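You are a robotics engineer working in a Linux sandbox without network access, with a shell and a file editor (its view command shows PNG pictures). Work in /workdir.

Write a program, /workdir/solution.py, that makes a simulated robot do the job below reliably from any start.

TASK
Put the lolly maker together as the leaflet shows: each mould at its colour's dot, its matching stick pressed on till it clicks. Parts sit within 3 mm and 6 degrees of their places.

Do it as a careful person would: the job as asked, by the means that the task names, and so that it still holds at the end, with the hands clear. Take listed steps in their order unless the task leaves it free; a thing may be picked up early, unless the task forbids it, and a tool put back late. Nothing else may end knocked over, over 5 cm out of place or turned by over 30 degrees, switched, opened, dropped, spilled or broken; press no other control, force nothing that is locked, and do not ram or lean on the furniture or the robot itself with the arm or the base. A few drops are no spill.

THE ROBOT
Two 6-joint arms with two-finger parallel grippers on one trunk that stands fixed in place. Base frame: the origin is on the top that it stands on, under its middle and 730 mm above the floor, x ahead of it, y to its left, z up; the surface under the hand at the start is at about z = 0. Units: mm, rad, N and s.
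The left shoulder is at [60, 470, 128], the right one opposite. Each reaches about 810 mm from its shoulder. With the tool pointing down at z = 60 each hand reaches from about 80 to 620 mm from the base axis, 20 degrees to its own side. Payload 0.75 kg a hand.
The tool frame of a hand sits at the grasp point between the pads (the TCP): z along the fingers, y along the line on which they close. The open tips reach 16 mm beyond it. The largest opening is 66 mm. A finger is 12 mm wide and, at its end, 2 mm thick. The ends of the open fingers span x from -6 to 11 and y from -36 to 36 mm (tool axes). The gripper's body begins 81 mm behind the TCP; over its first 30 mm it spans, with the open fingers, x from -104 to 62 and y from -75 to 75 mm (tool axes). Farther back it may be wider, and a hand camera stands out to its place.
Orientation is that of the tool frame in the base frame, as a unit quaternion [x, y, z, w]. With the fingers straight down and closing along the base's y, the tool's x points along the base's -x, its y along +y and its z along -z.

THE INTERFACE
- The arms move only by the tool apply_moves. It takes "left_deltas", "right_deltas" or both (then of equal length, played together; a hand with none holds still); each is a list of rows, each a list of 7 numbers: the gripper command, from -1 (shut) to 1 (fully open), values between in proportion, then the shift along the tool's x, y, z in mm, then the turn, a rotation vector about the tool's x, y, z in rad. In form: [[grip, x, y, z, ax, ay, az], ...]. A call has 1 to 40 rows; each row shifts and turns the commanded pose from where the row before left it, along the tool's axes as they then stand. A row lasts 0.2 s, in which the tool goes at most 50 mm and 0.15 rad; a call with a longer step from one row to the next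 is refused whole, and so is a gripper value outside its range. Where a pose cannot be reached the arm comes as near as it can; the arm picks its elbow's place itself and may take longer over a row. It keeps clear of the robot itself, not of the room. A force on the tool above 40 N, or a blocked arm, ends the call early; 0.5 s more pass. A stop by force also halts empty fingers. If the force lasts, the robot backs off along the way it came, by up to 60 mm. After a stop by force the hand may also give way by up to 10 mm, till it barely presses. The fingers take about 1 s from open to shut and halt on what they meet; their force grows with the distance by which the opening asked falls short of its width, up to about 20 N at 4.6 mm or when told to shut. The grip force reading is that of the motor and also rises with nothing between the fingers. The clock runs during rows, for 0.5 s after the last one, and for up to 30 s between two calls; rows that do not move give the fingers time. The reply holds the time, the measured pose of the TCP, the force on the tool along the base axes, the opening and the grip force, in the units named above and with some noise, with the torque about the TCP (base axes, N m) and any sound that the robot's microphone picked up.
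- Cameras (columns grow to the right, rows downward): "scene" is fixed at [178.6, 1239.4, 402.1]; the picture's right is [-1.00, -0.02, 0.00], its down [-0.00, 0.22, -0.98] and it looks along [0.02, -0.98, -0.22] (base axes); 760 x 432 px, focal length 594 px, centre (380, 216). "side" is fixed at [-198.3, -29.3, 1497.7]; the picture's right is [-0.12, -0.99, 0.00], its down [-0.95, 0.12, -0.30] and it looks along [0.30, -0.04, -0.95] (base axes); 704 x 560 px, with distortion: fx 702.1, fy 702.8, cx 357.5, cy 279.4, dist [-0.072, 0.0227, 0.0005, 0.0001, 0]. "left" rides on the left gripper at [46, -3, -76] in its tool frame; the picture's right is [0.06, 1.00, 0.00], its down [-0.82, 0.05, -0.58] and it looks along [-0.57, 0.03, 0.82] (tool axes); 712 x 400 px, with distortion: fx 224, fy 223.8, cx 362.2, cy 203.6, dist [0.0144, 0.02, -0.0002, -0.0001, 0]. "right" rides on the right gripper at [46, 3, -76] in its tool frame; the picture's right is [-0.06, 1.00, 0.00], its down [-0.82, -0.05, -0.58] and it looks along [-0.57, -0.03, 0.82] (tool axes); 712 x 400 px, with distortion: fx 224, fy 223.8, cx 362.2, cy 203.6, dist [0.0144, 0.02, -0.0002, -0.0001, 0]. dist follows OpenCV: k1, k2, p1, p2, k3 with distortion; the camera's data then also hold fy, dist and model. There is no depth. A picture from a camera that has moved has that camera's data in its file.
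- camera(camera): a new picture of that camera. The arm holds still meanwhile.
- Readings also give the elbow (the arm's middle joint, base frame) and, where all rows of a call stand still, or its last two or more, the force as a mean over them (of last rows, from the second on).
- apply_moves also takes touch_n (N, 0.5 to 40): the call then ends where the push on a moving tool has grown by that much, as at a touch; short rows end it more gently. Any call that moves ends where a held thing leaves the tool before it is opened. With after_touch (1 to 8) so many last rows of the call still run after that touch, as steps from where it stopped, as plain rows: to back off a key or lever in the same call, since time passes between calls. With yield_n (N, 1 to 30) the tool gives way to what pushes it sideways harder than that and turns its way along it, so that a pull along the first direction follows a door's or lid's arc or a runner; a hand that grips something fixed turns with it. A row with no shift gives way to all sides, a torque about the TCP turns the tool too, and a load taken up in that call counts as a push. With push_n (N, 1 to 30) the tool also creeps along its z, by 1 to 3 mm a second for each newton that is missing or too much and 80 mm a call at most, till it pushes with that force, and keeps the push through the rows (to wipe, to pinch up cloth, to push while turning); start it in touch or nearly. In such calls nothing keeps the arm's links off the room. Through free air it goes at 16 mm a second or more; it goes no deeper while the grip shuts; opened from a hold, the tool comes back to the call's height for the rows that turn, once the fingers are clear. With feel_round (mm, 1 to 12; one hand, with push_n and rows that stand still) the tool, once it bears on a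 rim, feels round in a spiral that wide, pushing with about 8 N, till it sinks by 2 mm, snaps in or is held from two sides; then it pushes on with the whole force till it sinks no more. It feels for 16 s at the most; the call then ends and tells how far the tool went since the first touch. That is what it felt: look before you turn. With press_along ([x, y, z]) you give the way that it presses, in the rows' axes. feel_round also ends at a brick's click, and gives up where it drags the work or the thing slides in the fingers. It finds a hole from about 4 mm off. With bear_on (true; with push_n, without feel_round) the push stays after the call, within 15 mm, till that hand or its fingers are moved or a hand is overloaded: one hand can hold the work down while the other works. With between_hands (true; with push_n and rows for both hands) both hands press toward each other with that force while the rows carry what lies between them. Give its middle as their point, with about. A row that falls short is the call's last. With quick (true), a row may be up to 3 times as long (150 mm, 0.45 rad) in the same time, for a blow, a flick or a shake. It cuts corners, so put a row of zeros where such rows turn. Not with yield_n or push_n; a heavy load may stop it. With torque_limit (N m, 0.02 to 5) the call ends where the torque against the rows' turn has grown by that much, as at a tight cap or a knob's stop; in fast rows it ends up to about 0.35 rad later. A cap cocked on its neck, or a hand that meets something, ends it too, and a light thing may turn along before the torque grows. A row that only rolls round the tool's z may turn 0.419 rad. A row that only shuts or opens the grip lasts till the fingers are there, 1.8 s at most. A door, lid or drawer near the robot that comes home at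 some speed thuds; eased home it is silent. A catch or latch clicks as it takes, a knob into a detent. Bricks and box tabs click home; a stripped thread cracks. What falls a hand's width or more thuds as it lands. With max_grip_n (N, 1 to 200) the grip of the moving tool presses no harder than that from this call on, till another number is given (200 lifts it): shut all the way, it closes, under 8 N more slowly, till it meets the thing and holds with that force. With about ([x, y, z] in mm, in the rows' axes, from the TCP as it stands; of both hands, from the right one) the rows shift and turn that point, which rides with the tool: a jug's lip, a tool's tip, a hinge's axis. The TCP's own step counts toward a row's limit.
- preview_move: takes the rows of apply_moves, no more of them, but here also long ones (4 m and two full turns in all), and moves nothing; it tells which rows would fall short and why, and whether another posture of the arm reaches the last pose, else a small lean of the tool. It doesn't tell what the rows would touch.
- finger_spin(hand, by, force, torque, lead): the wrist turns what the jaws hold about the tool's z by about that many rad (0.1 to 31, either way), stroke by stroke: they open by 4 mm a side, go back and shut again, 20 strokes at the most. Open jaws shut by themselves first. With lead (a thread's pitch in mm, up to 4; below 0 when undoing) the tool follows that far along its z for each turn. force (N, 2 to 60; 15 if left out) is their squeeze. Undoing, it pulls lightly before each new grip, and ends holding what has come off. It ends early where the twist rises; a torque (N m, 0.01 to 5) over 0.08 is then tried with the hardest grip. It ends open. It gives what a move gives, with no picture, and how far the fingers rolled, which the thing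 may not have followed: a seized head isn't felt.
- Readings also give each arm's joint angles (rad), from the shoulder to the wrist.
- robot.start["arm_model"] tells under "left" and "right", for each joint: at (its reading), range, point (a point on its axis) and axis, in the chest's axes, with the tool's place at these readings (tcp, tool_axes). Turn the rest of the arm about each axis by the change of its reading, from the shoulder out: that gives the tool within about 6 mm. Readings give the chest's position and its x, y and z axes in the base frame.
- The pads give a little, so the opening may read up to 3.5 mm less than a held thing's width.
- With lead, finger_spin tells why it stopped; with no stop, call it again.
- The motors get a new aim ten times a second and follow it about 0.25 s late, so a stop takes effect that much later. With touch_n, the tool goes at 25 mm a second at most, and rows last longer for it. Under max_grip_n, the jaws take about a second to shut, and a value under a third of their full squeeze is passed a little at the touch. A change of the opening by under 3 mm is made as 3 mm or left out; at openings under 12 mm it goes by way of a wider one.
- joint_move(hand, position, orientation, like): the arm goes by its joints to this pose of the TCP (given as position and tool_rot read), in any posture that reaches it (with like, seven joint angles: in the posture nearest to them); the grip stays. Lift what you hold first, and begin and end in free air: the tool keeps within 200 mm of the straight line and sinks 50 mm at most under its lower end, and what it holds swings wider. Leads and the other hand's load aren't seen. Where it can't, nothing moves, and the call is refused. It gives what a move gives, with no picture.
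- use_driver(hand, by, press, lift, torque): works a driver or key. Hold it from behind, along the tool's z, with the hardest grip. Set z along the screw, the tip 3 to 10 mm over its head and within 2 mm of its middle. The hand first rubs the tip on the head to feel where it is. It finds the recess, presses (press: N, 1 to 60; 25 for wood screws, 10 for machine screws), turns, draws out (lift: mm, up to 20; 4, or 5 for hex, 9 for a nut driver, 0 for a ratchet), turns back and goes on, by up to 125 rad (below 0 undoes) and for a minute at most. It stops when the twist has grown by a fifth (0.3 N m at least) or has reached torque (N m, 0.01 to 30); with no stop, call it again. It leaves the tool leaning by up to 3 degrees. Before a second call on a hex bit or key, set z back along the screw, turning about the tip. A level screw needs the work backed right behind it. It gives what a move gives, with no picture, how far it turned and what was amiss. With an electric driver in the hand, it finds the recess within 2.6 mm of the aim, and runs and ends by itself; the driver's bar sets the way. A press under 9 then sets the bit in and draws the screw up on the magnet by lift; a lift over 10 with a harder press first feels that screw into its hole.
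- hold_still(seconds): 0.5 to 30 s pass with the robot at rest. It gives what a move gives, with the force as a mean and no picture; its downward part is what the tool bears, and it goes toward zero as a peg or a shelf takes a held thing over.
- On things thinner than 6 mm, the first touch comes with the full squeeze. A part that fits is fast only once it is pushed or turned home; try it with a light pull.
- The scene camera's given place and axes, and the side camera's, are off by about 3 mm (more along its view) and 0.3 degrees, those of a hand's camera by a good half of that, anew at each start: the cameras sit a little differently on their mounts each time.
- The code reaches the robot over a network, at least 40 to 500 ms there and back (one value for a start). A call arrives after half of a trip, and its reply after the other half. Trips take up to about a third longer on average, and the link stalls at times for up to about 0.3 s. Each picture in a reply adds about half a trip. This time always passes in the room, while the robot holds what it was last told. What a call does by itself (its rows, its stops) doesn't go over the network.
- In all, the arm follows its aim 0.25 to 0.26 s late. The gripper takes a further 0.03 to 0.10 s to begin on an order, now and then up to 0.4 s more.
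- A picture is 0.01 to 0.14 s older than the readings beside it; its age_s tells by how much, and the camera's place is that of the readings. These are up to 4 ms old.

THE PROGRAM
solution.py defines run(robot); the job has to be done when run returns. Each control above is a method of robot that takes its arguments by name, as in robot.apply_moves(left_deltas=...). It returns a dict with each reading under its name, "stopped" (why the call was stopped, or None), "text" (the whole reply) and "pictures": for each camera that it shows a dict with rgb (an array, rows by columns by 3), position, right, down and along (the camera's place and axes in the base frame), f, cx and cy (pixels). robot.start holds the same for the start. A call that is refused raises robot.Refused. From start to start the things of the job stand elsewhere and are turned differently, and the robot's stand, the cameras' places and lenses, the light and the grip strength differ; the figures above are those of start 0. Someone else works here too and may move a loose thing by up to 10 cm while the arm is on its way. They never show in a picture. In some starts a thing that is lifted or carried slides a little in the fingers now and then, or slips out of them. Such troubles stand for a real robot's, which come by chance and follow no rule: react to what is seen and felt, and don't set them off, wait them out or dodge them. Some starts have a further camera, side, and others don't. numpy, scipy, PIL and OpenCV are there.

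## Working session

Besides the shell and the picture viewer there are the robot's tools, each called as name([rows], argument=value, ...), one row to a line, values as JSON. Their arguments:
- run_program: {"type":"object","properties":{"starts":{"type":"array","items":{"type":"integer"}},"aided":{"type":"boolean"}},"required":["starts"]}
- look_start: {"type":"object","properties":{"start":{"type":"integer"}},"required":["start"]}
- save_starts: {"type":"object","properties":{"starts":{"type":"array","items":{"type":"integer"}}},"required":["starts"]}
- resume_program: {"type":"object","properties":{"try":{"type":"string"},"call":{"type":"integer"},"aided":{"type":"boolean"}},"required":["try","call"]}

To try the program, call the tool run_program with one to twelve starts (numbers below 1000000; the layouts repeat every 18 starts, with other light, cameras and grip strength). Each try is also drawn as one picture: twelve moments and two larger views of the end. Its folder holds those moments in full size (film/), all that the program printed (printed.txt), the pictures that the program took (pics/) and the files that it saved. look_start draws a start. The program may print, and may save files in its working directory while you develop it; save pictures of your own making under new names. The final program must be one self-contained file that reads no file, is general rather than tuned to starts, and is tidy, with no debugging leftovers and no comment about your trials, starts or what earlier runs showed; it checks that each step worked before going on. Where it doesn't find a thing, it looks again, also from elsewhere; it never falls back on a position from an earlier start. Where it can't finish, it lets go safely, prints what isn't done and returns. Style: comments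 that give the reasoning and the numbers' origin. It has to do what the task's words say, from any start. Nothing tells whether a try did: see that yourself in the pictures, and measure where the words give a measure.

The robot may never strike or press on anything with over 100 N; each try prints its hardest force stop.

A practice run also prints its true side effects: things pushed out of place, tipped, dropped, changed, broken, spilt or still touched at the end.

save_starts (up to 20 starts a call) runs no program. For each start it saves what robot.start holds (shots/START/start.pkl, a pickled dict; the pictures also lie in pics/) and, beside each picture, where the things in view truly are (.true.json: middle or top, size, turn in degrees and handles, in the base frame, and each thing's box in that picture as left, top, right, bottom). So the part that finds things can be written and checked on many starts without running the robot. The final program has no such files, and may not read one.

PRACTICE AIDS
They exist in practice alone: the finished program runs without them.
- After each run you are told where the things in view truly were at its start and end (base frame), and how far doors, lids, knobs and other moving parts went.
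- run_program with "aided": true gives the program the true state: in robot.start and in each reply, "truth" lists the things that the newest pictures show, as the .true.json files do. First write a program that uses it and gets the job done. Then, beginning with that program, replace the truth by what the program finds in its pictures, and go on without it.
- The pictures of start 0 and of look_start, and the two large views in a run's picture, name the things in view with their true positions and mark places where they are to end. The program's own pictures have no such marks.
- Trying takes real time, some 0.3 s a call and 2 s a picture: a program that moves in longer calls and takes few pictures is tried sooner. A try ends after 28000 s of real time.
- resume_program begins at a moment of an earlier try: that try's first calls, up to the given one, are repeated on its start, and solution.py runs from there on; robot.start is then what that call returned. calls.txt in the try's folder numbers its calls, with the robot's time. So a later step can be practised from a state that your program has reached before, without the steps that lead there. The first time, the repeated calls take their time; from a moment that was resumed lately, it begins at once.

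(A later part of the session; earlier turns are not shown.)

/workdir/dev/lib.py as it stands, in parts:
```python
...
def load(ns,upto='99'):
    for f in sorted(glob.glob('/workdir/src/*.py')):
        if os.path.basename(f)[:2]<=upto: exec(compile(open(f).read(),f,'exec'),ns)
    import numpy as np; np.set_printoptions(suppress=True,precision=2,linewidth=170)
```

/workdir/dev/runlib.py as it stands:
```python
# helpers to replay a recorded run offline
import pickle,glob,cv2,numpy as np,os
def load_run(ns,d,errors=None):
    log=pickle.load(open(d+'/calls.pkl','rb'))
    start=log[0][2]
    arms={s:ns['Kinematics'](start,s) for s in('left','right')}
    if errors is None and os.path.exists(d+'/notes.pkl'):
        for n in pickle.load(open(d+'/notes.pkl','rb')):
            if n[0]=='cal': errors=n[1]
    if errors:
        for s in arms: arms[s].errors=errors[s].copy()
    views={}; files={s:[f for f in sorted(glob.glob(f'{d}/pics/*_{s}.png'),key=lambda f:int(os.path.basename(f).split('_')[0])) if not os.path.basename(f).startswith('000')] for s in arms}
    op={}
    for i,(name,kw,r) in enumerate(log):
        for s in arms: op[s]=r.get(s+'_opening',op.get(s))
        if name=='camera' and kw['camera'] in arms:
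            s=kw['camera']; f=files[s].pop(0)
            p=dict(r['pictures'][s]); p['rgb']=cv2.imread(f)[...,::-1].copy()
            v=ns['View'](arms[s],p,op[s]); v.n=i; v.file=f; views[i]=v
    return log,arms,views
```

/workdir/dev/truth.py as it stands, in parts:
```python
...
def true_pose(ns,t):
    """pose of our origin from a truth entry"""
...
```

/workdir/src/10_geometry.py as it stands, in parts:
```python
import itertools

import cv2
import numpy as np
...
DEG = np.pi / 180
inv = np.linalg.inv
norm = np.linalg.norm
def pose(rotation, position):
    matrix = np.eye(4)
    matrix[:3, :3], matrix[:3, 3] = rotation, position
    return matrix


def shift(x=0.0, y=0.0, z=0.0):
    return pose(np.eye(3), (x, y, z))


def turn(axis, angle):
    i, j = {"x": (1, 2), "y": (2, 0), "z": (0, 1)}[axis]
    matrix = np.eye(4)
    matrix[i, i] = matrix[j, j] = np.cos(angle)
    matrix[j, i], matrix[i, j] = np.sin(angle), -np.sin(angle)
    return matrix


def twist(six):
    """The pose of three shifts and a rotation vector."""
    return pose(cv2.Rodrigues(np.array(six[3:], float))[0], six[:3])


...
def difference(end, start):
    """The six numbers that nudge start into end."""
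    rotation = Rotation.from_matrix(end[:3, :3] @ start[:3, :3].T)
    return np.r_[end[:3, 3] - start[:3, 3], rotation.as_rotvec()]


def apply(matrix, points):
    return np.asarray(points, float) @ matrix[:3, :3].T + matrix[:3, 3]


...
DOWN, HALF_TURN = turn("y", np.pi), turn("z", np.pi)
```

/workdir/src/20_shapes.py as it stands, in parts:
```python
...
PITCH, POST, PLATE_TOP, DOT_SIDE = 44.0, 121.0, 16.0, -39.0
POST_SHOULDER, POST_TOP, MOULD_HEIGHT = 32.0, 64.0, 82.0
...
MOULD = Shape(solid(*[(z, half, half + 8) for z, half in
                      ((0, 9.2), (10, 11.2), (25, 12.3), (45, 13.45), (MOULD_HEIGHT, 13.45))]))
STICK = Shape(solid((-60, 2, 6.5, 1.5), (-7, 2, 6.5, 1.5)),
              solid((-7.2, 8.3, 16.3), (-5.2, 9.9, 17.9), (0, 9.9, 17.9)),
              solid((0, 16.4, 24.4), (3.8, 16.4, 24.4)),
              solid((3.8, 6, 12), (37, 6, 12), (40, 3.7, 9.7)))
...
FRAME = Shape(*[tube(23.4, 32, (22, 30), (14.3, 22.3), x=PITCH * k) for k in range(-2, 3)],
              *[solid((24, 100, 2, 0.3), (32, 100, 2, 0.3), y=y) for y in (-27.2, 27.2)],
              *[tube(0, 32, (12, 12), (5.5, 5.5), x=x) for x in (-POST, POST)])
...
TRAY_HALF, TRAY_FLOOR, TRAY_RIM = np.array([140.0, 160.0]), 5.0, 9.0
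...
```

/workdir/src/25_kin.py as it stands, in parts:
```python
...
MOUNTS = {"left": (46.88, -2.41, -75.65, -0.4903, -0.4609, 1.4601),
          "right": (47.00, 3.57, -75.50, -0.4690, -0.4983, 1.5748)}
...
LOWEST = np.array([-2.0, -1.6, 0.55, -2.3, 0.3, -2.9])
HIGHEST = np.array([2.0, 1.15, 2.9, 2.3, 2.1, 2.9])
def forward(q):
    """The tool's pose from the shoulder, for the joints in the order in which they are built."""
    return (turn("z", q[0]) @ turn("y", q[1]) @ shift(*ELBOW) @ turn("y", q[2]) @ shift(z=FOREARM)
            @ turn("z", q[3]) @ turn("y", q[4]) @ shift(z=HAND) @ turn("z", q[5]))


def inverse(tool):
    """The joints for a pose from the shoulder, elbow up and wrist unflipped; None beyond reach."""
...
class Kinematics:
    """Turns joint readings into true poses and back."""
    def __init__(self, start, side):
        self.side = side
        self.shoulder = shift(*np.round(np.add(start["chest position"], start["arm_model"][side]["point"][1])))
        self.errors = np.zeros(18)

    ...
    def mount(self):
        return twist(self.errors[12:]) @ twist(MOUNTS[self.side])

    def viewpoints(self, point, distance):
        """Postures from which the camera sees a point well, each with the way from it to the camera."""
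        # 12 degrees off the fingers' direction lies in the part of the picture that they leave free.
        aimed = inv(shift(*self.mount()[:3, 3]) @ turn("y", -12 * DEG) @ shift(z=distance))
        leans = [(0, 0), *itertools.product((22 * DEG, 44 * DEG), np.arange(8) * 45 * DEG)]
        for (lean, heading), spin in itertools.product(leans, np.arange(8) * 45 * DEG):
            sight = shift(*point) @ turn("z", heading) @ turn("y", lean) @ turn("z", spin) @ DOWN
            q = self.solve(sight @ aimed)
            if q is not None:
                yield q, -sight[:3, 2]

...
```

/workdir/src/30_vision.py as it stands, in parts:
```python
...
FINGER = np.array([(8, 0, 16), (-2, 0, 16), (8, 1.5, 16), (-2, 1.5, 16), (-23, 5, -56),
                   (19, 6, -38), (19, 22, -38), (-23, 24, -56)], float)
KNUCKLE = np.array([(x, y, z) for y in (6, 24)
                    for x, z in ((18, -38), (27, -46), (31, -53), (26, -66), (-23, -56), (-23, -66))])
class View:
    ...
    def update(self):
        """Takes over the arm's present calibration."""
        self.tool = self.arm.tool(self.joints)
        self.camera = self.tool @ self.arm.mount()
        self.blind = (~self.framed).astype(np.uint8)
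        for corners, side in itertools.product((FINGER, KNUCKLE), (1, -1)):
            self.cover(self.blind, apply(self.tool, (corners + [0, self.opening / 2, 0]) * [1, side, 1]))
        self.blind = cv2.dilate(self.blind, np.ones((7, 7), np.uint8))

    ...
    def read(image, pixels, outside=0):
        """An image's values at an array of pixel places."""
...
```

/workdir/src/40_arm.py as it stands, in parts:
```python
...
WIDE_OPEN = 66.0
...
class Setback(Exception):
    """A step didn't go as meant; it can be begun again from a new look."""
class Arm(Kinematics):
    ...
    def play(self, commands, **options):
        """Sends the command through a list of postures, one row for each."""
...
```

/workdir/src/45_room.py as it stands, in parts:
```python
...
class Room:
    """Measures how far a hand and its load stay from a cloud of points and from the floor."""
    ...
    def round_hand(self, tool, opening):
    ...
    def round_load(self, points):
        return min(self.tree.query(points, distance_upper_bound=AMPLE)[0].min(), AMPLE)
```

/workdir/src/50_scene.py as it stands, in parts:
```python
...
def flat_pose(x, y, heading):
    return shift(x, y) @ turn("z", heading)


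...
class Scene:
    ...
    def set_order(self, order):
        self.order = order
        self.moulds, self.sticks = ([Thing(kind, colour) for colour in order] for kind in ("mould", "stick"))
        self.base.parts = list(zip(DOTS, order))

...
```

View /workdir/v/t.png

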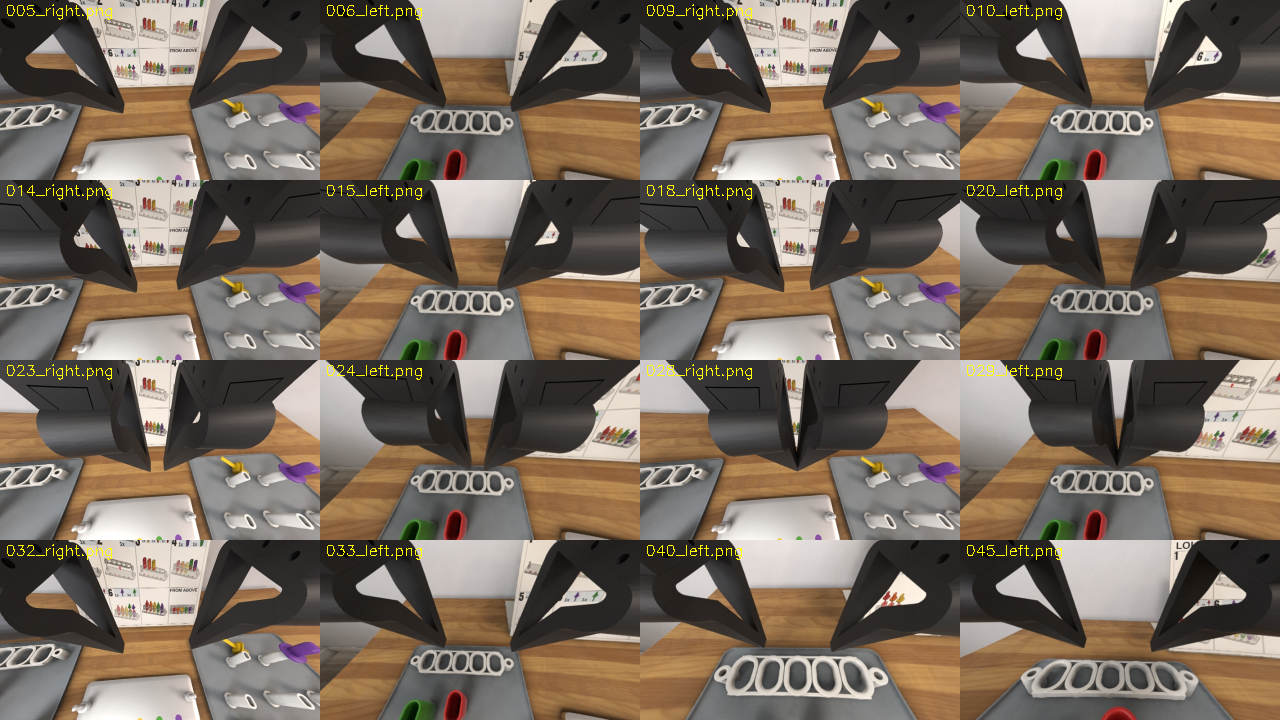

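```bash
cd /workdir && python3 - <<'EOF'
s=open('src/25_kin.py').read()
a=s.index("        self.errors = np.zeros(18)"); b=s.index("    def viewpoints")
s=s[:a]+'''        self.set_errors(np.zeros(18))

    def set_errors(self, errors):
        self.errors = errors
        self.foot = self.shoulder @ twist(errors[6:12])
        self.from_foot = inv(self.foot)
        self.mount = twist(errors[12:]) @ twist(MOUNTS[self.side])

    def tool(self, q):
        return self.foot @ forward(q + self.errors[:6])

    def solve(self, tool):
        """The readings at which the tool truly has this pose; None if the arm shouldn't go there."""
        q = inverse(self.from_foot @ tool)
        if q is not None:
            q = q - self.errors[:6]
            if np.all((LOWEST < q) & (q < HIGHEST)):
                return q
        return None

'''+s[b:]
s=s.replace("self.mount()","self.mount")
open('src/25_kin.py','w').write(s)
s=open('src/30_vision.py').read()
s=s.replace("self.arm.mount()","self.arm.mount")
open('src/30_vision.py','w').write(s)
s=open('dev/runlib.py').read()
s=s.replace("arms[s].errors=errors[s].copy()","arms[s].set_errors(errors[s].copy())")
open('dev/runlib.py','w').write(s)
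s=open('src/10_geometry.py').read()
s=s.replace("import itertools\n","import itertools\nfrom collections import namedtuple\n")
open('src/10_geometry.py','w').write(s)
EOF
cat > src/55_plan.py <<'EOF'

# ------------------------------------------------------------------------------------------------
# Choosing how to take a part and where to put it. One pick and put is a leg. A part that no leg
# brings to its place is first set down where the other hand, or another grasp, can go on with it.
# ------------------------------------------------------------------------------------------------

# pose is the tool's in the part's frame. drop is how far above its place the part is let go.
Grasp = namedtuple("Grasp", "pose width opening cost drop")
Leg = namedtuple("Leg", "cost arm grasp goal final")
# The hand comes and goes along its fingers, from this far back; the camera then sees past them.
STANDOFF = 75.0
# How far each part must come down onto its place: the posts, the ring's height or the blade.
WAY_IN = {"frame": POST_TOP - POST_SHOULDER, "mould": POST_TOP - PLATE_TOP, "stick": 60.0}


def grasps(shape, point, closing, width, tilts, depths, cost, drop=0.0):
    """Grasps at a point of a part, from above or tilted about the line on which the fingers close.

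    The fingertips reach one of the depths past that point. Those that hit the part are left out.
    """
    room = Room(shape.points, lambda points: -np.inf)
    for tilt, depth, flip in itertools.product(tilts, depths, (np.eye(4), HALF_TURN)):
        # The pads' middle is 3 mm along the tool's x, their end 16 mm along its z.
        tool = (shift(*point) @ turn("z", np.pi / 2 * (closing == "x")) @ DOWN @ turn("y", tilt * DEG)
                @ flip @ shift(-3, 0, depth - 16))
        opening = min(width + 12, WIDE_OPEN)
        if min(room.round_hand(tool, gap) for gap in (width + 4, opening)) > 1:
            yield Grasp(tool, width, opening, cost + min(abs(tilt), 45) / 15 + 0.3 * (max(depths) - depth), drop)


def both_ways(*tilts):
    return sorted({sign * tilt for tilt in tilts for sign in (1, -1)})


GRASPS = {
    # The fingers go into two rings and hold the one between, so the long frame can't see-saw.
    "frame": [grasp for k in (0, 1, -1) for grasp in grasps(
        FRAME, (PITCH * k, 0, 28), "x", 59.4, both_ways(0, 15, 30, 45), (9,), 4 * abs(k))],
    "mould": [*grasps(MOULD, (0, 0, 66), "x", 26.9, both_ways(0, 15, 30), (12,), 0),
              *grasps(MOULD, (0, 0, 66), "y", 42.9, both_ways(0, 15, 30, 45, 60, 75, 90), (10, 7), 2)],
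    # Only a hand that comes along a stick can press it home. One that comes from the side lets it
    # fall into its mould, from a height at which the hand clears the other moulds.
    "stick": [*grasps(STICK, (0, 0, 14), "x", 12, both_ways(0, 15, 30), (8,), 0),
              *grasps(STICK, (0, 0, 14), "y", 24, both_ways(0, 15, 30), (8,), 2),
              *grasps(STICK, (0, 0, 16), "y", 24, both_ways(45, 57, 63, 70, 77), (7, 5.5, 4), 3, drop=16),
              *grasps(STICK, (0, 0, 24), "y", 24, both_ways(90, 105), (6, 4), 3, drop=16),
              *grasps(STICK, (0, 0, -28), "y", 13, both_ways(75, 90, 105, 120, 135), (11, 7), 2, drop=np.nan)]}


def strain(q):
    """What a posture costs: a nearly straight elbow follows sluggishly, and a joint's end leaves no play."""
    if q is None:
        return np.inf
    return 10 * max(1 - q[2], 0) + 10 * max(0.3 - np.minimum(q - LOWEST, HIGHEST - q)[3:].min(), 0)


def handling(arm, grasp, place, room, rise):
    """What it costs to take or leave a part at a place, lifting or lowering it by rise."""
    tool = place @ grasp.pose
    way = [tool, tool @ shift(z=-25), tool @ shift(z=-STANDOFF), shift(z=25) @ tool, shift(z=rise) @ tool]
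    if any(arm.solve(stop) is None for stop in way):
        return np.inf
    gap = min(room.round_hand(stop, grasp.opening) for stop in way)
    return strain(arm.solve(tool)) + 12 / gap if gap > 1 else np.inf


def resting_places(thing, scene, room):
    """Poses in which a part could be set down on free floor, each with what its crowding costs."""
    tilt = 108 * DEG if thing.kind == "stick" else 0
    points = apply(turn("y", tilt), thing.shape.points)
    attitude, points = shift(z=-points[:, 2].min()) @ turn("y", tilt), points[::12]
    for x, y, heading in itertools.product(range(120, 451, 30), range(-420, 301, 30), range(0, 360 if tilt else 180, 30)):
        place = flat_pose(x, y, heading * DEG)
        spots = apply(place, points) * [1, 1, 0]
        floor = scene.floor(spots)
        gap = room.round_load(spots + [0, 0, 10]) if np.ptp(floor) == 0 else 0
        if gap > 15:
            yield 60 / gap + abs(y) / 300, shift(z=floor[0]) @ place @ attitude


def stopover(thing, scene, starts, ends):
    """The best leg to a resting place: one of the starts puts it there, one of the ends takes it on."""
    room = scene.room(thing)
    places = []
    for crowding, place in resting_places(thing, scene, room):
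        # Postures are quick to judge, and give a least cost by which to spare most clearance checks.
        sides = [sorted(((leg.cost + strain(leg.arm.solve(place @ leg.grasp.pose)), leg) for leg in legs),
                        key=lambda pair: pair[0]) for legs in (starts, ends) if legs]
        places.append((crowding + sum(side[0][0] for side in sides), crowding, place, sides))
    best = Leg(np.inf, None, None, None, False)
    for least, crowding, place, sides in sorted(places, key=lambda one: one[0])[:150]:
        if least < best.cost:
            (cost, leg), *onward = [
                min(((leg.cost + handling(leg.arm, leg.grasp, place, room, 60), leg) for _, leg in side[:12]),
                    key=lambda pair: pair[0]) for side in sides]
            cost += crowding + sum(onward_cost for onward_cost, _ in onward)
            if cost < best.cost:
                best = Leg(cost, leg.arm, leg.grasp, place, False)
    return best


def plan(thing, home, arms, scene, reluctance):
    """The next leg for a part; a stopover is chosen only if it saves more than reluctance."""
    room = scene.room(thing)
    # A stick that already stands in its mould needs no lift, only a hand that can press.
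    inside = thing.kind == "stick" and norm(thing.place[:3, 3] - home[:3, 3]) < 20 and thing.place[2, 2] > 0.8
    way_in = 10 if inside else WAY_IN[thing.kind] + 10
    starts, ends, direct = [], [], []
    for arm, grasp in itertools.product(arms, GRASPS[thing.kind]):
        start = grasp.cost + handling(arm, grasp, thing.place, room, 10 if inside else 70)
        starts.append(Leg(start, arm, grasp, None, False))
        if grasp.drop == 0 or (grasp.drop > 0 and not inside):
            for goal in (shift(z=grasp.drop) @ home @ way for way in (np.eye(4), HALF_TURN)):
                end = handling(arm, grasp, goal, room, way_in - grasp.drop) + grasp.drop / 4
                ends.append(Leg(end + grasp.cost, arm, grasp, goal, True))
                direct.append(Leg(start + end, arm, grasp, goal, True))
    starts, ends, direct = ([leg for leg in sorted(legs, key=lambda leg: leg.cost) if leg.cost < np.inf]
                            for legs in (starts, ends, direct))
    if not starts or not ends:
        raise Setback(f"no hand can {'reach the place of' if starts else 'take'} the {thing.name}")
    if direct and (inside or direct[0].cost < starts[0].cost + ends[0].cost + reluctance):
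        return direct[0]
    # The hand sees its part from either side alike, so one of each pair of ends is enough.
    ends = list({(leg.arm, id(leg.grasp)): leg for leg in ends[::-1]}.values())[::-1]
    relay = stopover(thing, scene, starts[:16], ends[:16])
    if direct and direct[0].cost < relay.cost + reluctance:
        return direct[0]
    if relay.cost == np.inf:
        raise Setback(f"there is no way to bring the {thing.name} to its place")
    return relay

EOF
cat > dev/tscene.py <<'EOF'
# scenes from the saved truth, for dry runs of the planner
import pickle,json,glob,numpy as np,truth
def scene_of(ns,n):
    start=pickle.load(open(f'/workdir/shots/{n}/start.pkl','rb')); T={}
    for f in glob.glob(f'/workdir/shots/{n}/pics/*.true.json'):
        J=json.load(open(f))
        for t in (J if isinstance(J,list) else J['things']):
            k,p=truth.true_pose(ns,t); T[k or t['name']]=p if k else t
    sc=ns['Scene'](); sc.set_order(tuple(ns['HUES'])); fp=ns['flat_pose']; D=np.pi/180
    for th in [sc.base,sc.frame]+sc.moulds+sc.sticks: th.place=T.get(th.name)
    g=lambda k:[v for kk,v in T.items() if k in kk][0]
    sc.trays=[fp(*g(k)['centre'][:2],(g(k)['yaw']+90)*D) for k in('parts tray','fittings tray')]
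    L=g('leaflet'); leaf=fp(*L['centre'][:2],(L['yaw']+90)*D)@ns['shift'](-96)
    sc.fixtures=np.vstack([ns['ROBOT'],ns['apply'](leaf,ns['LEAFLET']),*(ns['apply'](t,ns['RIM'].points) for t in sc.trays)])
    sc.holders.place=sc.trays[1]; sc.before_leaflet=True
    return start,sc
EOF
cat > dev/q1.py <<'EOF'
import sys,time; sys.path.insert(0,'dev'); import lib,tscene; lib.load(globals(),'55')
print({k:len(v) for k,v in GRASPS.items()})
def gname(th,g):
    t=np.degrees(np.arccos(-g.pose[2,2])); return f"{'b' if g.pose[2,3]<-10 else ''}{'x' if abs(g.pose[0,1])>.5 else 'y'}{t:.0f}"
for n in map(int,sys.argv[1:]):
    start,sc=tscene.scene_of(globals(),n); arms=[Kinematics(start,s) for s in('right','left')]
    b=sc.base.place; t0=time.time(); out=[]
    homes=[b@shift(z=32)]+[b@shift(44*(k-2),0,16) for k in range(5)]+[b@shift(44*(k-2),0,98) for k in range(5)]
    for th,home in zip([sc.frame]+sc.moulds+sc.sticks,homes):
        if th.place is None: out.append(th.name+' unseen'); th.place=home; continue
        o=[]
        for k in range(5):
            try: leg=plan(th,home,arms,sc,4+6*k)
            except Setback as e: o.append('!!'+str(e)); th.place=home; break
            o.append(f"{leg.arm.side[0].upper()}{gname(th,leg.grasp)}({leg.cost:.0f})"+('' if leg.final else f'@{leg.goal[0,3]:.0f},{leg.goal[1,3]:.0f}'))
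            th.place=shift(z=-leg.grasp.drop+3)@leg.goal if leg.final and leg.grasp.drop else leg.goal
            if leg.final and not leg.grasp.drop: break
        out.append(th.name[0]+th.kind[0]+':'+'>'.join(o))
    print(n,f'{time.time()-t0:.0f}s',' '.join(out),flush=True)
EOF
head -c 400 shots/0/pics/000_side.true.json; echo; python3 dev/q1.py 0 1
```

```text
{"time_s": 0.0, "things": [{"name": "lolly maker base", "centre": [280.0, -100.0, 32.0], "size": [274.0, 100.0, 64.0], "yaw": -90.0, "tilt": 0, "foot_top_z": [0.0, 64.0], "box": [301, 249, 427, 306]}, {"name": "lolly frame", "centre": [408.0, 254.0, 21.0], "size": [266.0, 59.0, 32.0], "yaw": -89.0, "tilt": 0, "foot_top_z": [5.0, 37.0], "box": [146, 220, 261, 257]}, {"name": "red lolly mould", "cen
{'frame': 30, 'mould': 62, 'stick': 132}
0 171s ff:Lx15(7) rm:Lx0(3) om:Ly15(6) ym:Ry30(7) gm:Ly30(8) pm:Lx0(7)@180,0>Ry0(4) rs:!!there is no way to bring the red stick to its place os:Ry63(14)>Rx0(3) ys:!!there is no way to bring the yellow stick to its place gs:Ry77(13)>Rx0(3) ps:Rx0(3)
1 154s ff:Lx30(7) rm:Lx0(3) om:Ly15(5) ym:Ly30(7) gm:Lx0(7)@180,0>Ry0(4) pm:Lx0(7)@180,0>Ry0(4) rs:!!there is no way to bring the red stick to its place os:Ry63(14)>Rx0(3) ys:!!there is no way to bring the yellow stick to its place gs:Ry77(14)>Rx0(3) ps:!!there is no way to bring the purple stick to its place
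```

```bash
cd /workdir && cat > dev/q2.py <<'EOF'
import sys,time,cProfile,pstats; sys.path.insert(0,'dev'); import lib,tscene; lib.load(globals(),'55')
def gname(g):
    t=np.degrees(np.arccos(-g.pose[2,2])); return f"{'b' if g.pose[2,3]<-10 else ''}{'x' if abs(g.pose[0,1])>.5 else 'y'}{t:.0f}{'+' if g.pose[0,2]>0 else '-'}{'c' if g.pose[2,0]>0 else 'd'}"
start,sc=tscene.scene_of(globals(),0); arms=[Kinematics(start,s) for s in('right','left')]
b=sc.base.place
sc.frame.place=b@shift(z=32)
for k,m in enumerate(sc.moulds): m.place=b@shift(44*(k-2),0,16)
_s=stopover
def stopover(thing,scene,starts,ends):
    print('starts',[(gname(l.grasp),round(l.cost,1)) for l in starts]); print('ends',[(l.arm.side[0],gname(l.grasp),round(l.cost,1)) for l in ends])
    room=scene.room(thing); p=flat_pose(150,-150,-90*DEG)@shift(z=16.8)@turn('y',108*DEG)
    print([(gname(l.grasp),round(room.round_hand(p@l.grasp.pose,36),1),round(handling(l.arm,l.grasp,p,room,60),1)) for l in ends])
    return _s(thing,scene,starts,ends)
pr=cProfile.Profile(); pr.enable()
try: plan(sc.sticks[0],b@shift(-88,0,98),arms,sc,4)
except Setback as e: print(e)
pr.disable(); pstats.Stats(pr).sort_stats('tottime').print_stats(7)
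EOF
python3 dev/q2.py 2>&1 | cut -c1-600
```

```text
starts [('by135+c', np.float64(6.9)), ('by135+c', np.float64(7.7)), ('by135+d', np.float64(10.2)), ('by135+d', np.float64(11.4))]
ends [('r', 'x0+d', np.float64(2.0)), ('r', 'x0+c', np.float64(2.0)), ('l', 'x0+d', np.float64(2.4)), ('l', 'x0+c', np.float64(2.4)), ('r', 'x15+c', np.float64(3.8)), ('r', 'x15-c', np.float64(3.8)), ('l', 'x15+c', np.float64(3.8)), ('l', 'x15-c', np.float64(3.8)), ('r', 'x15+d', np.float64(3.8)), ('l', 'x15+d', np.float64(3.8)), ('r', 'x15-d', np.float64(3.8)), ('l', 'x15-d', np.float64(3.8)), ('r', 'y0+d', np.float64(4.0)), ('r', 'y0+c', np.float64(4.0)), ('r', 'x30-c', np.float64(5.0)), ('l', 'x30-c', np.float64(5.0))]
[('x0+d', np.float64(-110.7), inf), ('x0+c', np.float64(-110.7), inf), ('x0+d', np.float64(-110.7), inf), ('x0+c', np.float64(-110.7), inf), ('x15+c', np.float64(-106.1), inf), ('x15-c', np.float64(-111.1), inf), ('x15+c', np.float64(-106.1), inf), ('x15-c', np.float64(-111.1), inf), ('x15+d', np.float64(-106.6), inf), ('x15+d', np.float64(-106.6), inf), ('x15-d', np.float64(-106.6), inf), ('x15-d', np.float64(-106.6), inf), ('y0+d', np.float64(-146.0), inf), ('y0+c', np.float64(-107.8), inf), ('x30-c', np.float64(-106.2), inf), ('x30-c', np.float64(-106.2), inf)]
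there is no way to bring the red stick to its place
         2256318 function calls (2248616 primitive calls) in 18.382 seconds

   Ordered by: internal time
   List reduced from 127 to 7 due to restriction <7>

   ncalls  tottime  percall  cumtime  percall filename:lineno(function)
   153870    9.892    0.000    9.892    0.000 {method 'reduce' of 'numpy.ufunc' objects}
     6626    6.158    0.001   16.839    0.003 /workdir/src/45_room.py:26(round_hand)
    31687    0.389    0.000    0.699    0.000 /workdir/src/25_kin.py:26(inverse)
    44494    0.134    0.000    0.211    0.000 /workdir/src/10_geometry.py:29(turn)
     2558    0.134    0.000    0.177    0.000 /workdir/src/45_room.py:37(round_load)
```

```bash
cd /workdir && cat > src/45_room.py <<'EOF'
# ------------------------------------------------------------------------------------------------
# Keeping clear of things.
# ------------------------------------------------------------------------------------------------

def box(xs, ys, zs):
    return np.array(list(itertools.product(xs, ys, zs)), float)


# The hand behind its fingers, in the tool frame: the rail, the camera, the bracket across from it
# and the wrist. They fill the outline that the robot's description gives.
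HAND_BODY = [box((-25, 25), (-76, 76), (-111, -55)), box((25, 64), (-25, 25), (-115, -68)),
             box((-107, -25), (-28, 28), (-150, -98)), box((-42, 42), (-42, 42), (-245, -111))]
BODY_PLANES, FINGER_PLANES = ([np.unique(ConvexHull(corners).equations.round(6), axis=0) for corners in pieces]
                              for pieces in (HAND_BODY, (FINGER, KNUCKLE)))
# More room than this makes no difference.
AMPLE = 30.0


class Room:
    """Measures how far a hand and its load stay from a cloud of points and from the floor."""

    def __init__(self, points, floor):
        self.floor, self.tree = floor, cKDTree(points)
        self.columns = np.vstack([points.T, np.ones(len(points))])

    def round_hand(self, tool, opening):
        finger = FINGER + [0, opening / 2, 0]
        corners = apply(tool, np.vstack([finger, finger * [1, -1, 1], *HAND_BODY]))
        gap = min(np.min(corners[:, 2] - self.floor(corners)), AMPLE)
        if gap < -10:
            return gap
        x, y, z, _ = local = inv(tool) @ self.columns
        # Both fingers are checked as one, by folding the points over the hand's middle plane.
        np.abs(y, out=y)
        reach = max(gap, 0)
        local = local[:, (y < 76 + reach) & (z < 16 + reach) & (x < 64 + reach) & (x > -107 - reach)]
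        folded = local - [[0], [opening / 2], [0], [0]]
        return min((planes @ points).max(0).min(initial=gap)
                   for points, pieces in ((local, BODY_PLANES), (folded, FINGER_PLANES)) for planes in pieces)

    def round_load(self, points):
        return min(self.tree.query(points, distance_upper_bound=AMPLE)[0].min(), AMPLE)

EOF
python3 - <<'EOF'
s=open('src/55_plan.py').read()
s=s.replace('''def resting_places(thing, scene, room):
    """Poses in which a part could be set down on free floor, each with what its crowding costs."""
    tilt = 108 * DEG if thing.kind == "stick" else 0
    points = apply(turn("y", tilt), thing.shape.points)
    attitude, points = shift(z=-points[:, 2].min()) @ turn("y", tilt), points[::12]
    for x, y, heading in itertools.product(range(120, 451, 30), range(-420, 301, 30), range(0, 360 if tilt else 180, 30)):
        place = flat_pose(x, y, heading * DEG)
        spots = apply(place, points) * [1, 1, 0]
        floor = scene.floor(spots)
        gap = room.round_load(spots + [0, 0, 10]) if np.ptp(floor) == 0 else 0
        if gap > 15:
            yield 60 / gap + abs(y) / 300, shift(z=floor[0]) @ place @ attitude
''','''def resting_places(thing, attitude, room):
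    """Poses in which a part could be set down on free floor, each with what its crowding costs."""
    footprint = np.unique(np.round(apply(attitude, thing.shape.points) * [0.125, 0.125, 0]), axis=0) * 8
    for x, y, heading in itertools.product(range(120, 451, 30), range(-420, 301, 30), range(0, 360, 30)):
        place = flat_pose(x, y, heading * DEG)
        # The trays' rims are among the things that it has to keep off.
        gap = room.round_load(apply(place, footprint) + [0, 0, TRAY_RIM])
        if gap > 15:
            yield 60 / gap + abs(y) / 300, shift(z=room.floor(place[None, :3, 3])[0]) @ place @ attitude
''')
s=s.replace('''    room = scene.room(thing)
    places = []
    for crowding, place in resting_places(thing, scene, room):
''','''    room, bare = scene.room(thing), Room(np.zeros((0, 3)), lambda points: 0)
    attitude = turn("y", 108 * DEG * (thing.kind == "stick"))
    attitude = shift(z=-apply(attitude, thing.shape.vertices)[:, 2].min()) @ attitude
    starts, ends = ([leg for leg in legs if bare.round_hand(attitude @ leg.grasp.pose, leg.grasp.opening) > 1][:12]
                    for legs in (starts, ends))
    places = []
    for crowding, place in resting_places(thing, attitude, room) if starts and ends else ():
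''').replace("for legs in (starts, ends) if legs]","for legs in (starts, ends)]").replace("side[:12]","side").replace("starts[:16], ends[:16]","starts, ends")
s=s.replace("""    gap = min(room.round_hand(stop, grasp.opening) for stop in way)
    return strain(arm.solve(tool)) + 12 / gap if gap > 1 else np.inf
""","""    gap = AMPLE
    for stop in way:
        gap = min(gap, room.round_hand(stop, grasp.opening))
        if gap < 1:
            return np.inf
    return strain(arm.solve(tool)) + 12 / gap
""").replace("(9,), 4 * abs(k))","(9,), 8 * abs(k))")
open('src/55_plan.py','w').write(s)
EOF
(python3 dev/q1.py 0 1 2 3 4 5 6 7 8 > v/qa.txt 2>&1 & python3 dev/q1.py 9 10 11 12 13 14 15 16 17 > v/qb.txt 2>&1; wait); cat v/qa.txt v/qb.txt | grep -v "^{" | sed 's/there is no way to bring the/noway/g; s/ to its place//g'
```

```text
0 27s ff:Lx0(4)@120,-60>Rx0(1) rm:Lx0(3) om:Ly15(6) ym:Ry30(7) gm:Ly30(8) pm:Lx0(7)@180,0>Ry0(4) rs:Rby135(23)@420,0>Ly70(13)>Rx0(3) os:Ry63(14)>Rx0(3) ys:Rby120(23)@420,-90>Ry63(14)>Rx0(3) gs:Ry77(13)>Rx0(3) ps:Rx0(3)
1 28s ff:Lx0(4)@150,-30>Rx0(1) rm:Lx0(3) om:Ly15(5) ym:Ly30(7) gm:Lx0(7)@180,0>Ry0(4) pm:Lx0(7)@180,0>Ry0(4) rs:Rby105(22)@150,0>Ly77(13)>Rx0(4) os:Ry63(14)>Rx0(3) ys:Ry105(27)@120,0>Ry57(13)>Rx0(3) gs:Ry77(14)>Rx0(3) ps:Rby105(22)@150,-60>Ry77(13)>Rx0(3)
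2 19s ff:Lx0(5)@120,-60>Rx0(1) rm:Lx0(2) om:Ly15(7) ym:Ly30(7) gm:Ly30(8) pm:Lx0(7)@150,0>Ry0(4) rs:Rx0(3) os:Ry70(26)>Rx0(3) ys:Rby120(23)@420,-90>Ry63(14)>Rx0(3) gs:Ry70(13)>Rx0(3) ps:Ry57(16)>Rx0(3)
3 22s ff:Lx0(1) rm:Lx0(2) om:Ly0(4) ym:Ly0(4) gm:Ly15(5) pm:Ly30(7) rs:Rby135(23)@420,0>Ly77(13)>Lx0(3) os:Ry63(15)>Lx0(3) ys:Rby120(23)@390,-120>Ry63(14)>Rx0(3) gs:Rby75(22)@420,0>Ry70(13)>Rx0(3) ps:Ry77(13)>Rx0(3)
4 35s ff:Lx0(5)@120,60>Rx0(1) rm:Lx0(3) om:Ly15(5) ym:Ly30(8) gm:Ly30(8) pm:Lx0(7)@180,0>Ry0(4) rs:Rby120(23)@420,0>Ly70(13)>Rx0(3) os:Rby120(23)@420,0>Ly70(14)>Rx0(3) ys:Rby105(22)@420,-90>Ry57(13)>Rx0(3) gs:Rby90(26)@420,-30>Ry70(13)>Rx0(3) ps:Rby105(23)@120,-90>Ry77(13)>Rx0(3)
5 29s ff:Lx0(5)@120,60>Rx0(1) rm:Lx0(2) om:Ly15(6) ym:Ly30(7) gm:Ly30(8) pm:Lx0(7)@180,0>Ry0(4) rs:Rby120(22)@420,-30>Ly70(13)>Rx0(3) os:Rby90(23)@420,-30>Ry63(14)>Rx0(3) ys:Ry70(16)>Rx0(3) gs:Rby120(24)@120,-90>Ry77(13)>Rx0(3) ps:Rx0(3)
6 27s ff:Lx0(5)@120,60>Rx0(1) rm:Lx0(3) om:Ly15(5) ym:Ly30(7) gm:Ly30(8) pm:Lx0(7)@180,0>Ry0(4) red stick unseen os:Rby105(24)@420,-90>Ry63(14)>Rx0(3) ys:Ry105(27)@120,0>Ry63(14)>Rx0(3) gs:Rby90(23)@420,-30>Ry70(13)>Rx0(3) ps:Ry57(14)>Rx0(3)
7 28s ff:Lx0(4)@120,60>Rx0(1) rm:Lx0(3) om:Ly15(5) ym:Ly30(7) gm:Ly30(9) pm:Lx0(7)@180,0>Ry0(4) rs:Rby90(23)@150,0>Ly70(13)>Rx0(3) os:Rby135(23)@420,0>Ly70(14)>Rx0(3) ys:Ry70(19)>Rx0(3) gs:Rby105(23)@120,-90>Ry70(13)>Rx0(3) ps:Ry77(13)>Rx0(3)
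8 32s ff:Lx0(4)@150,-30>Rx0(1) rm:Ly30(7) om:Ly45(10) ym:Ry15(6) gm:Lx0(7)@150,-30>Ry0(4) pm:Lx0(7)@150,-30>Ry0(4) rs:Rby105(22)@150,-30>Ly77(13)>Rx0(3) os:Ry105(27)@120,0>Ry63(14)>Rx0(3) ys:Rx0(3) gs:Ry77(14)>Rx0(3) ps:Ry77(13)>Rx0(3)
9 32s ff:Lx0(6)@210,-30>Rx0(1) rm:Ry15(7) om:Ly45(8) ym:Ry15(5) gm:Lx0(7)@150,-30>Ry0(4) pm:Lx0(7)@150,-30>Ry0(4) rs:Rby120(23)@180,-60>Ry63(14)>Rx0(3) os:Rby105(23)@180,-60>Ry63(14)>Rx0(3) ys:Ry63(14)>Rx0(3) gs:Rby105(22)@150,-30>Ry70(13)>Rx0(3) ps:Ry77(13)>Rx0(3)
10 23s ff:Lx15(2) rm:Lx0(2) om:Ly15(6) ym:Ly15(5) gm:Ly30(7) pm:Ly30(7) rs:Rby135(29)@420,0>Ly70(13)>Lx0(3) os:Ry63(14)>Rx0(3) ys:Rby75(22)@420,0>Ry57(13)>Rx0(3) gs:Rby90(23)@420,-30>Ry70(13)>Rx0(3) ps:Rby105(22)@120,-90>Ry77(13)>Rx0(3)
11 24s ff:Lx0(5)@120,60>Rx0(1) rm:Lx0(3) om:Ly15(6) ym:Ly30(7) gm:Ly30(8) pm:Ry45(9) rs:Rby105(23)@420,-60>Ly70(13)>Rx0(3) os:Rby90(24)@420,-30>Ry63(14)>Rx0(3) ys:Ry63(14)>Rx0(3) gs:Ry77(15)>Rx0(3) ps:Rby90(22)@420,-30>Ry77(13)>Rx0(3)
12 32s ff:Lx0(5)@120,-60>Rx0(1) rm:Lx0(3) om:Ly15(5) ym:Ly30(7) gm:Ly30(8) pm:Ry45(8) rs:Rby120(22)@420,-30>Ly70(13)>Rx0(3) os:Rby90(25)@420,-30>Ry63(14)>Rx0(3) ys:Ry70(16)>Rx0(3) gs:Rby90(22)@420,-30>Ry70(13)>Rx0(3) ps:Ry77(14)>Rx0(3)
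13 28s ff:Lx0(5)@120,60>Rx0(1) rm:Lx30(5) om:Ly30(8) ym:Ly45(7) gm:Lx0(7)@180,0>Ry0(4) pm:Lx0(7)@180,0>Ry0(4) rs:Rby90(23)@150,0>Ly70(13)>Rx0(3) os:Ry63(14)>Rx0(3) ys:Ry70(21)>Rx0(3) gs:Rby105(23)@150,30>Ry77(13)>Rx0(3) ps:!!no hand can take the purple stick
14 26s ff:Lx0(5)@120,60>Rx0(1) rm:Lx0(2) om:Ly15(5) ym:Ly30(7) gm:Ly30(8) pm:Ry30(8) rs:Rby90(31)@420,-90>Ly70(13)>Rx0(3) os:Ry63(14)>Rx0(3) ys:Ry105(31)@120,0>Ry63(14)>Rx0(3) gs:Ry70(13)>Rx0(3) ps:Rby75(34)@420,-30>Ry77(13)>Rx0(3)
15 29s ff:Lx0(5)@120,-60>Rx0(1) rm:Lx0(2) om:Ly15(6) ym:Ry30(7) gm:Ly30(8) pm:Lx0(7)@180,0>Ry0(4) rs:Rby105(22)@420,-60>Ly70(13)>Rx0(3) os:Ry63(14)>Rx0(3) ys:Ry70(17)>Rx0(3) gs:Rby105(22)@120,-90>Ry70(13)>Rx0(3) ps:Ry105(27)@120,0>Ry77(13)>Rx0(3)
16 27s ff:Lx0(5)@120,60>Rx0(1) rm:Lx0(2) om:Ly15(5) ym:Ly30(8) gm:Ly30(9) pm:Lx0(7)@180,0>Ry0(4) rs:Rby105(26)@420,-60>Ly70(13)>Rx0(3) os:Rby90(26)@420,-30>Ry63(14)>Rx0(3) ys:Rby120(23)@420,-150>Ry63(14)>Rx0(3) gs:Ry70(13)>Rx0(3) ps:Rby105(22)@120,-90>Ry77(13)>Rx0(3)
17 28s ff:Lx0(5)@120,60>Rx0(1) rm:Lx0(2) om:Ly15(5) ym:Ry30(7) gm:Ly30(8) pm:Lx0(7)@180,0>Ry0(4) rs:Rby105(23)@420,-60>Ly70(13)>Rx0(3) os:Rby90(23)@420,-30>Ry63(14)>Rx0(3) ys:Ry105(27)@120,0>Ry63(14)>Rx0(3) gs:Ry90(19)>Rx0(3) ps:Ry77(13)>Rx0(3)
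```

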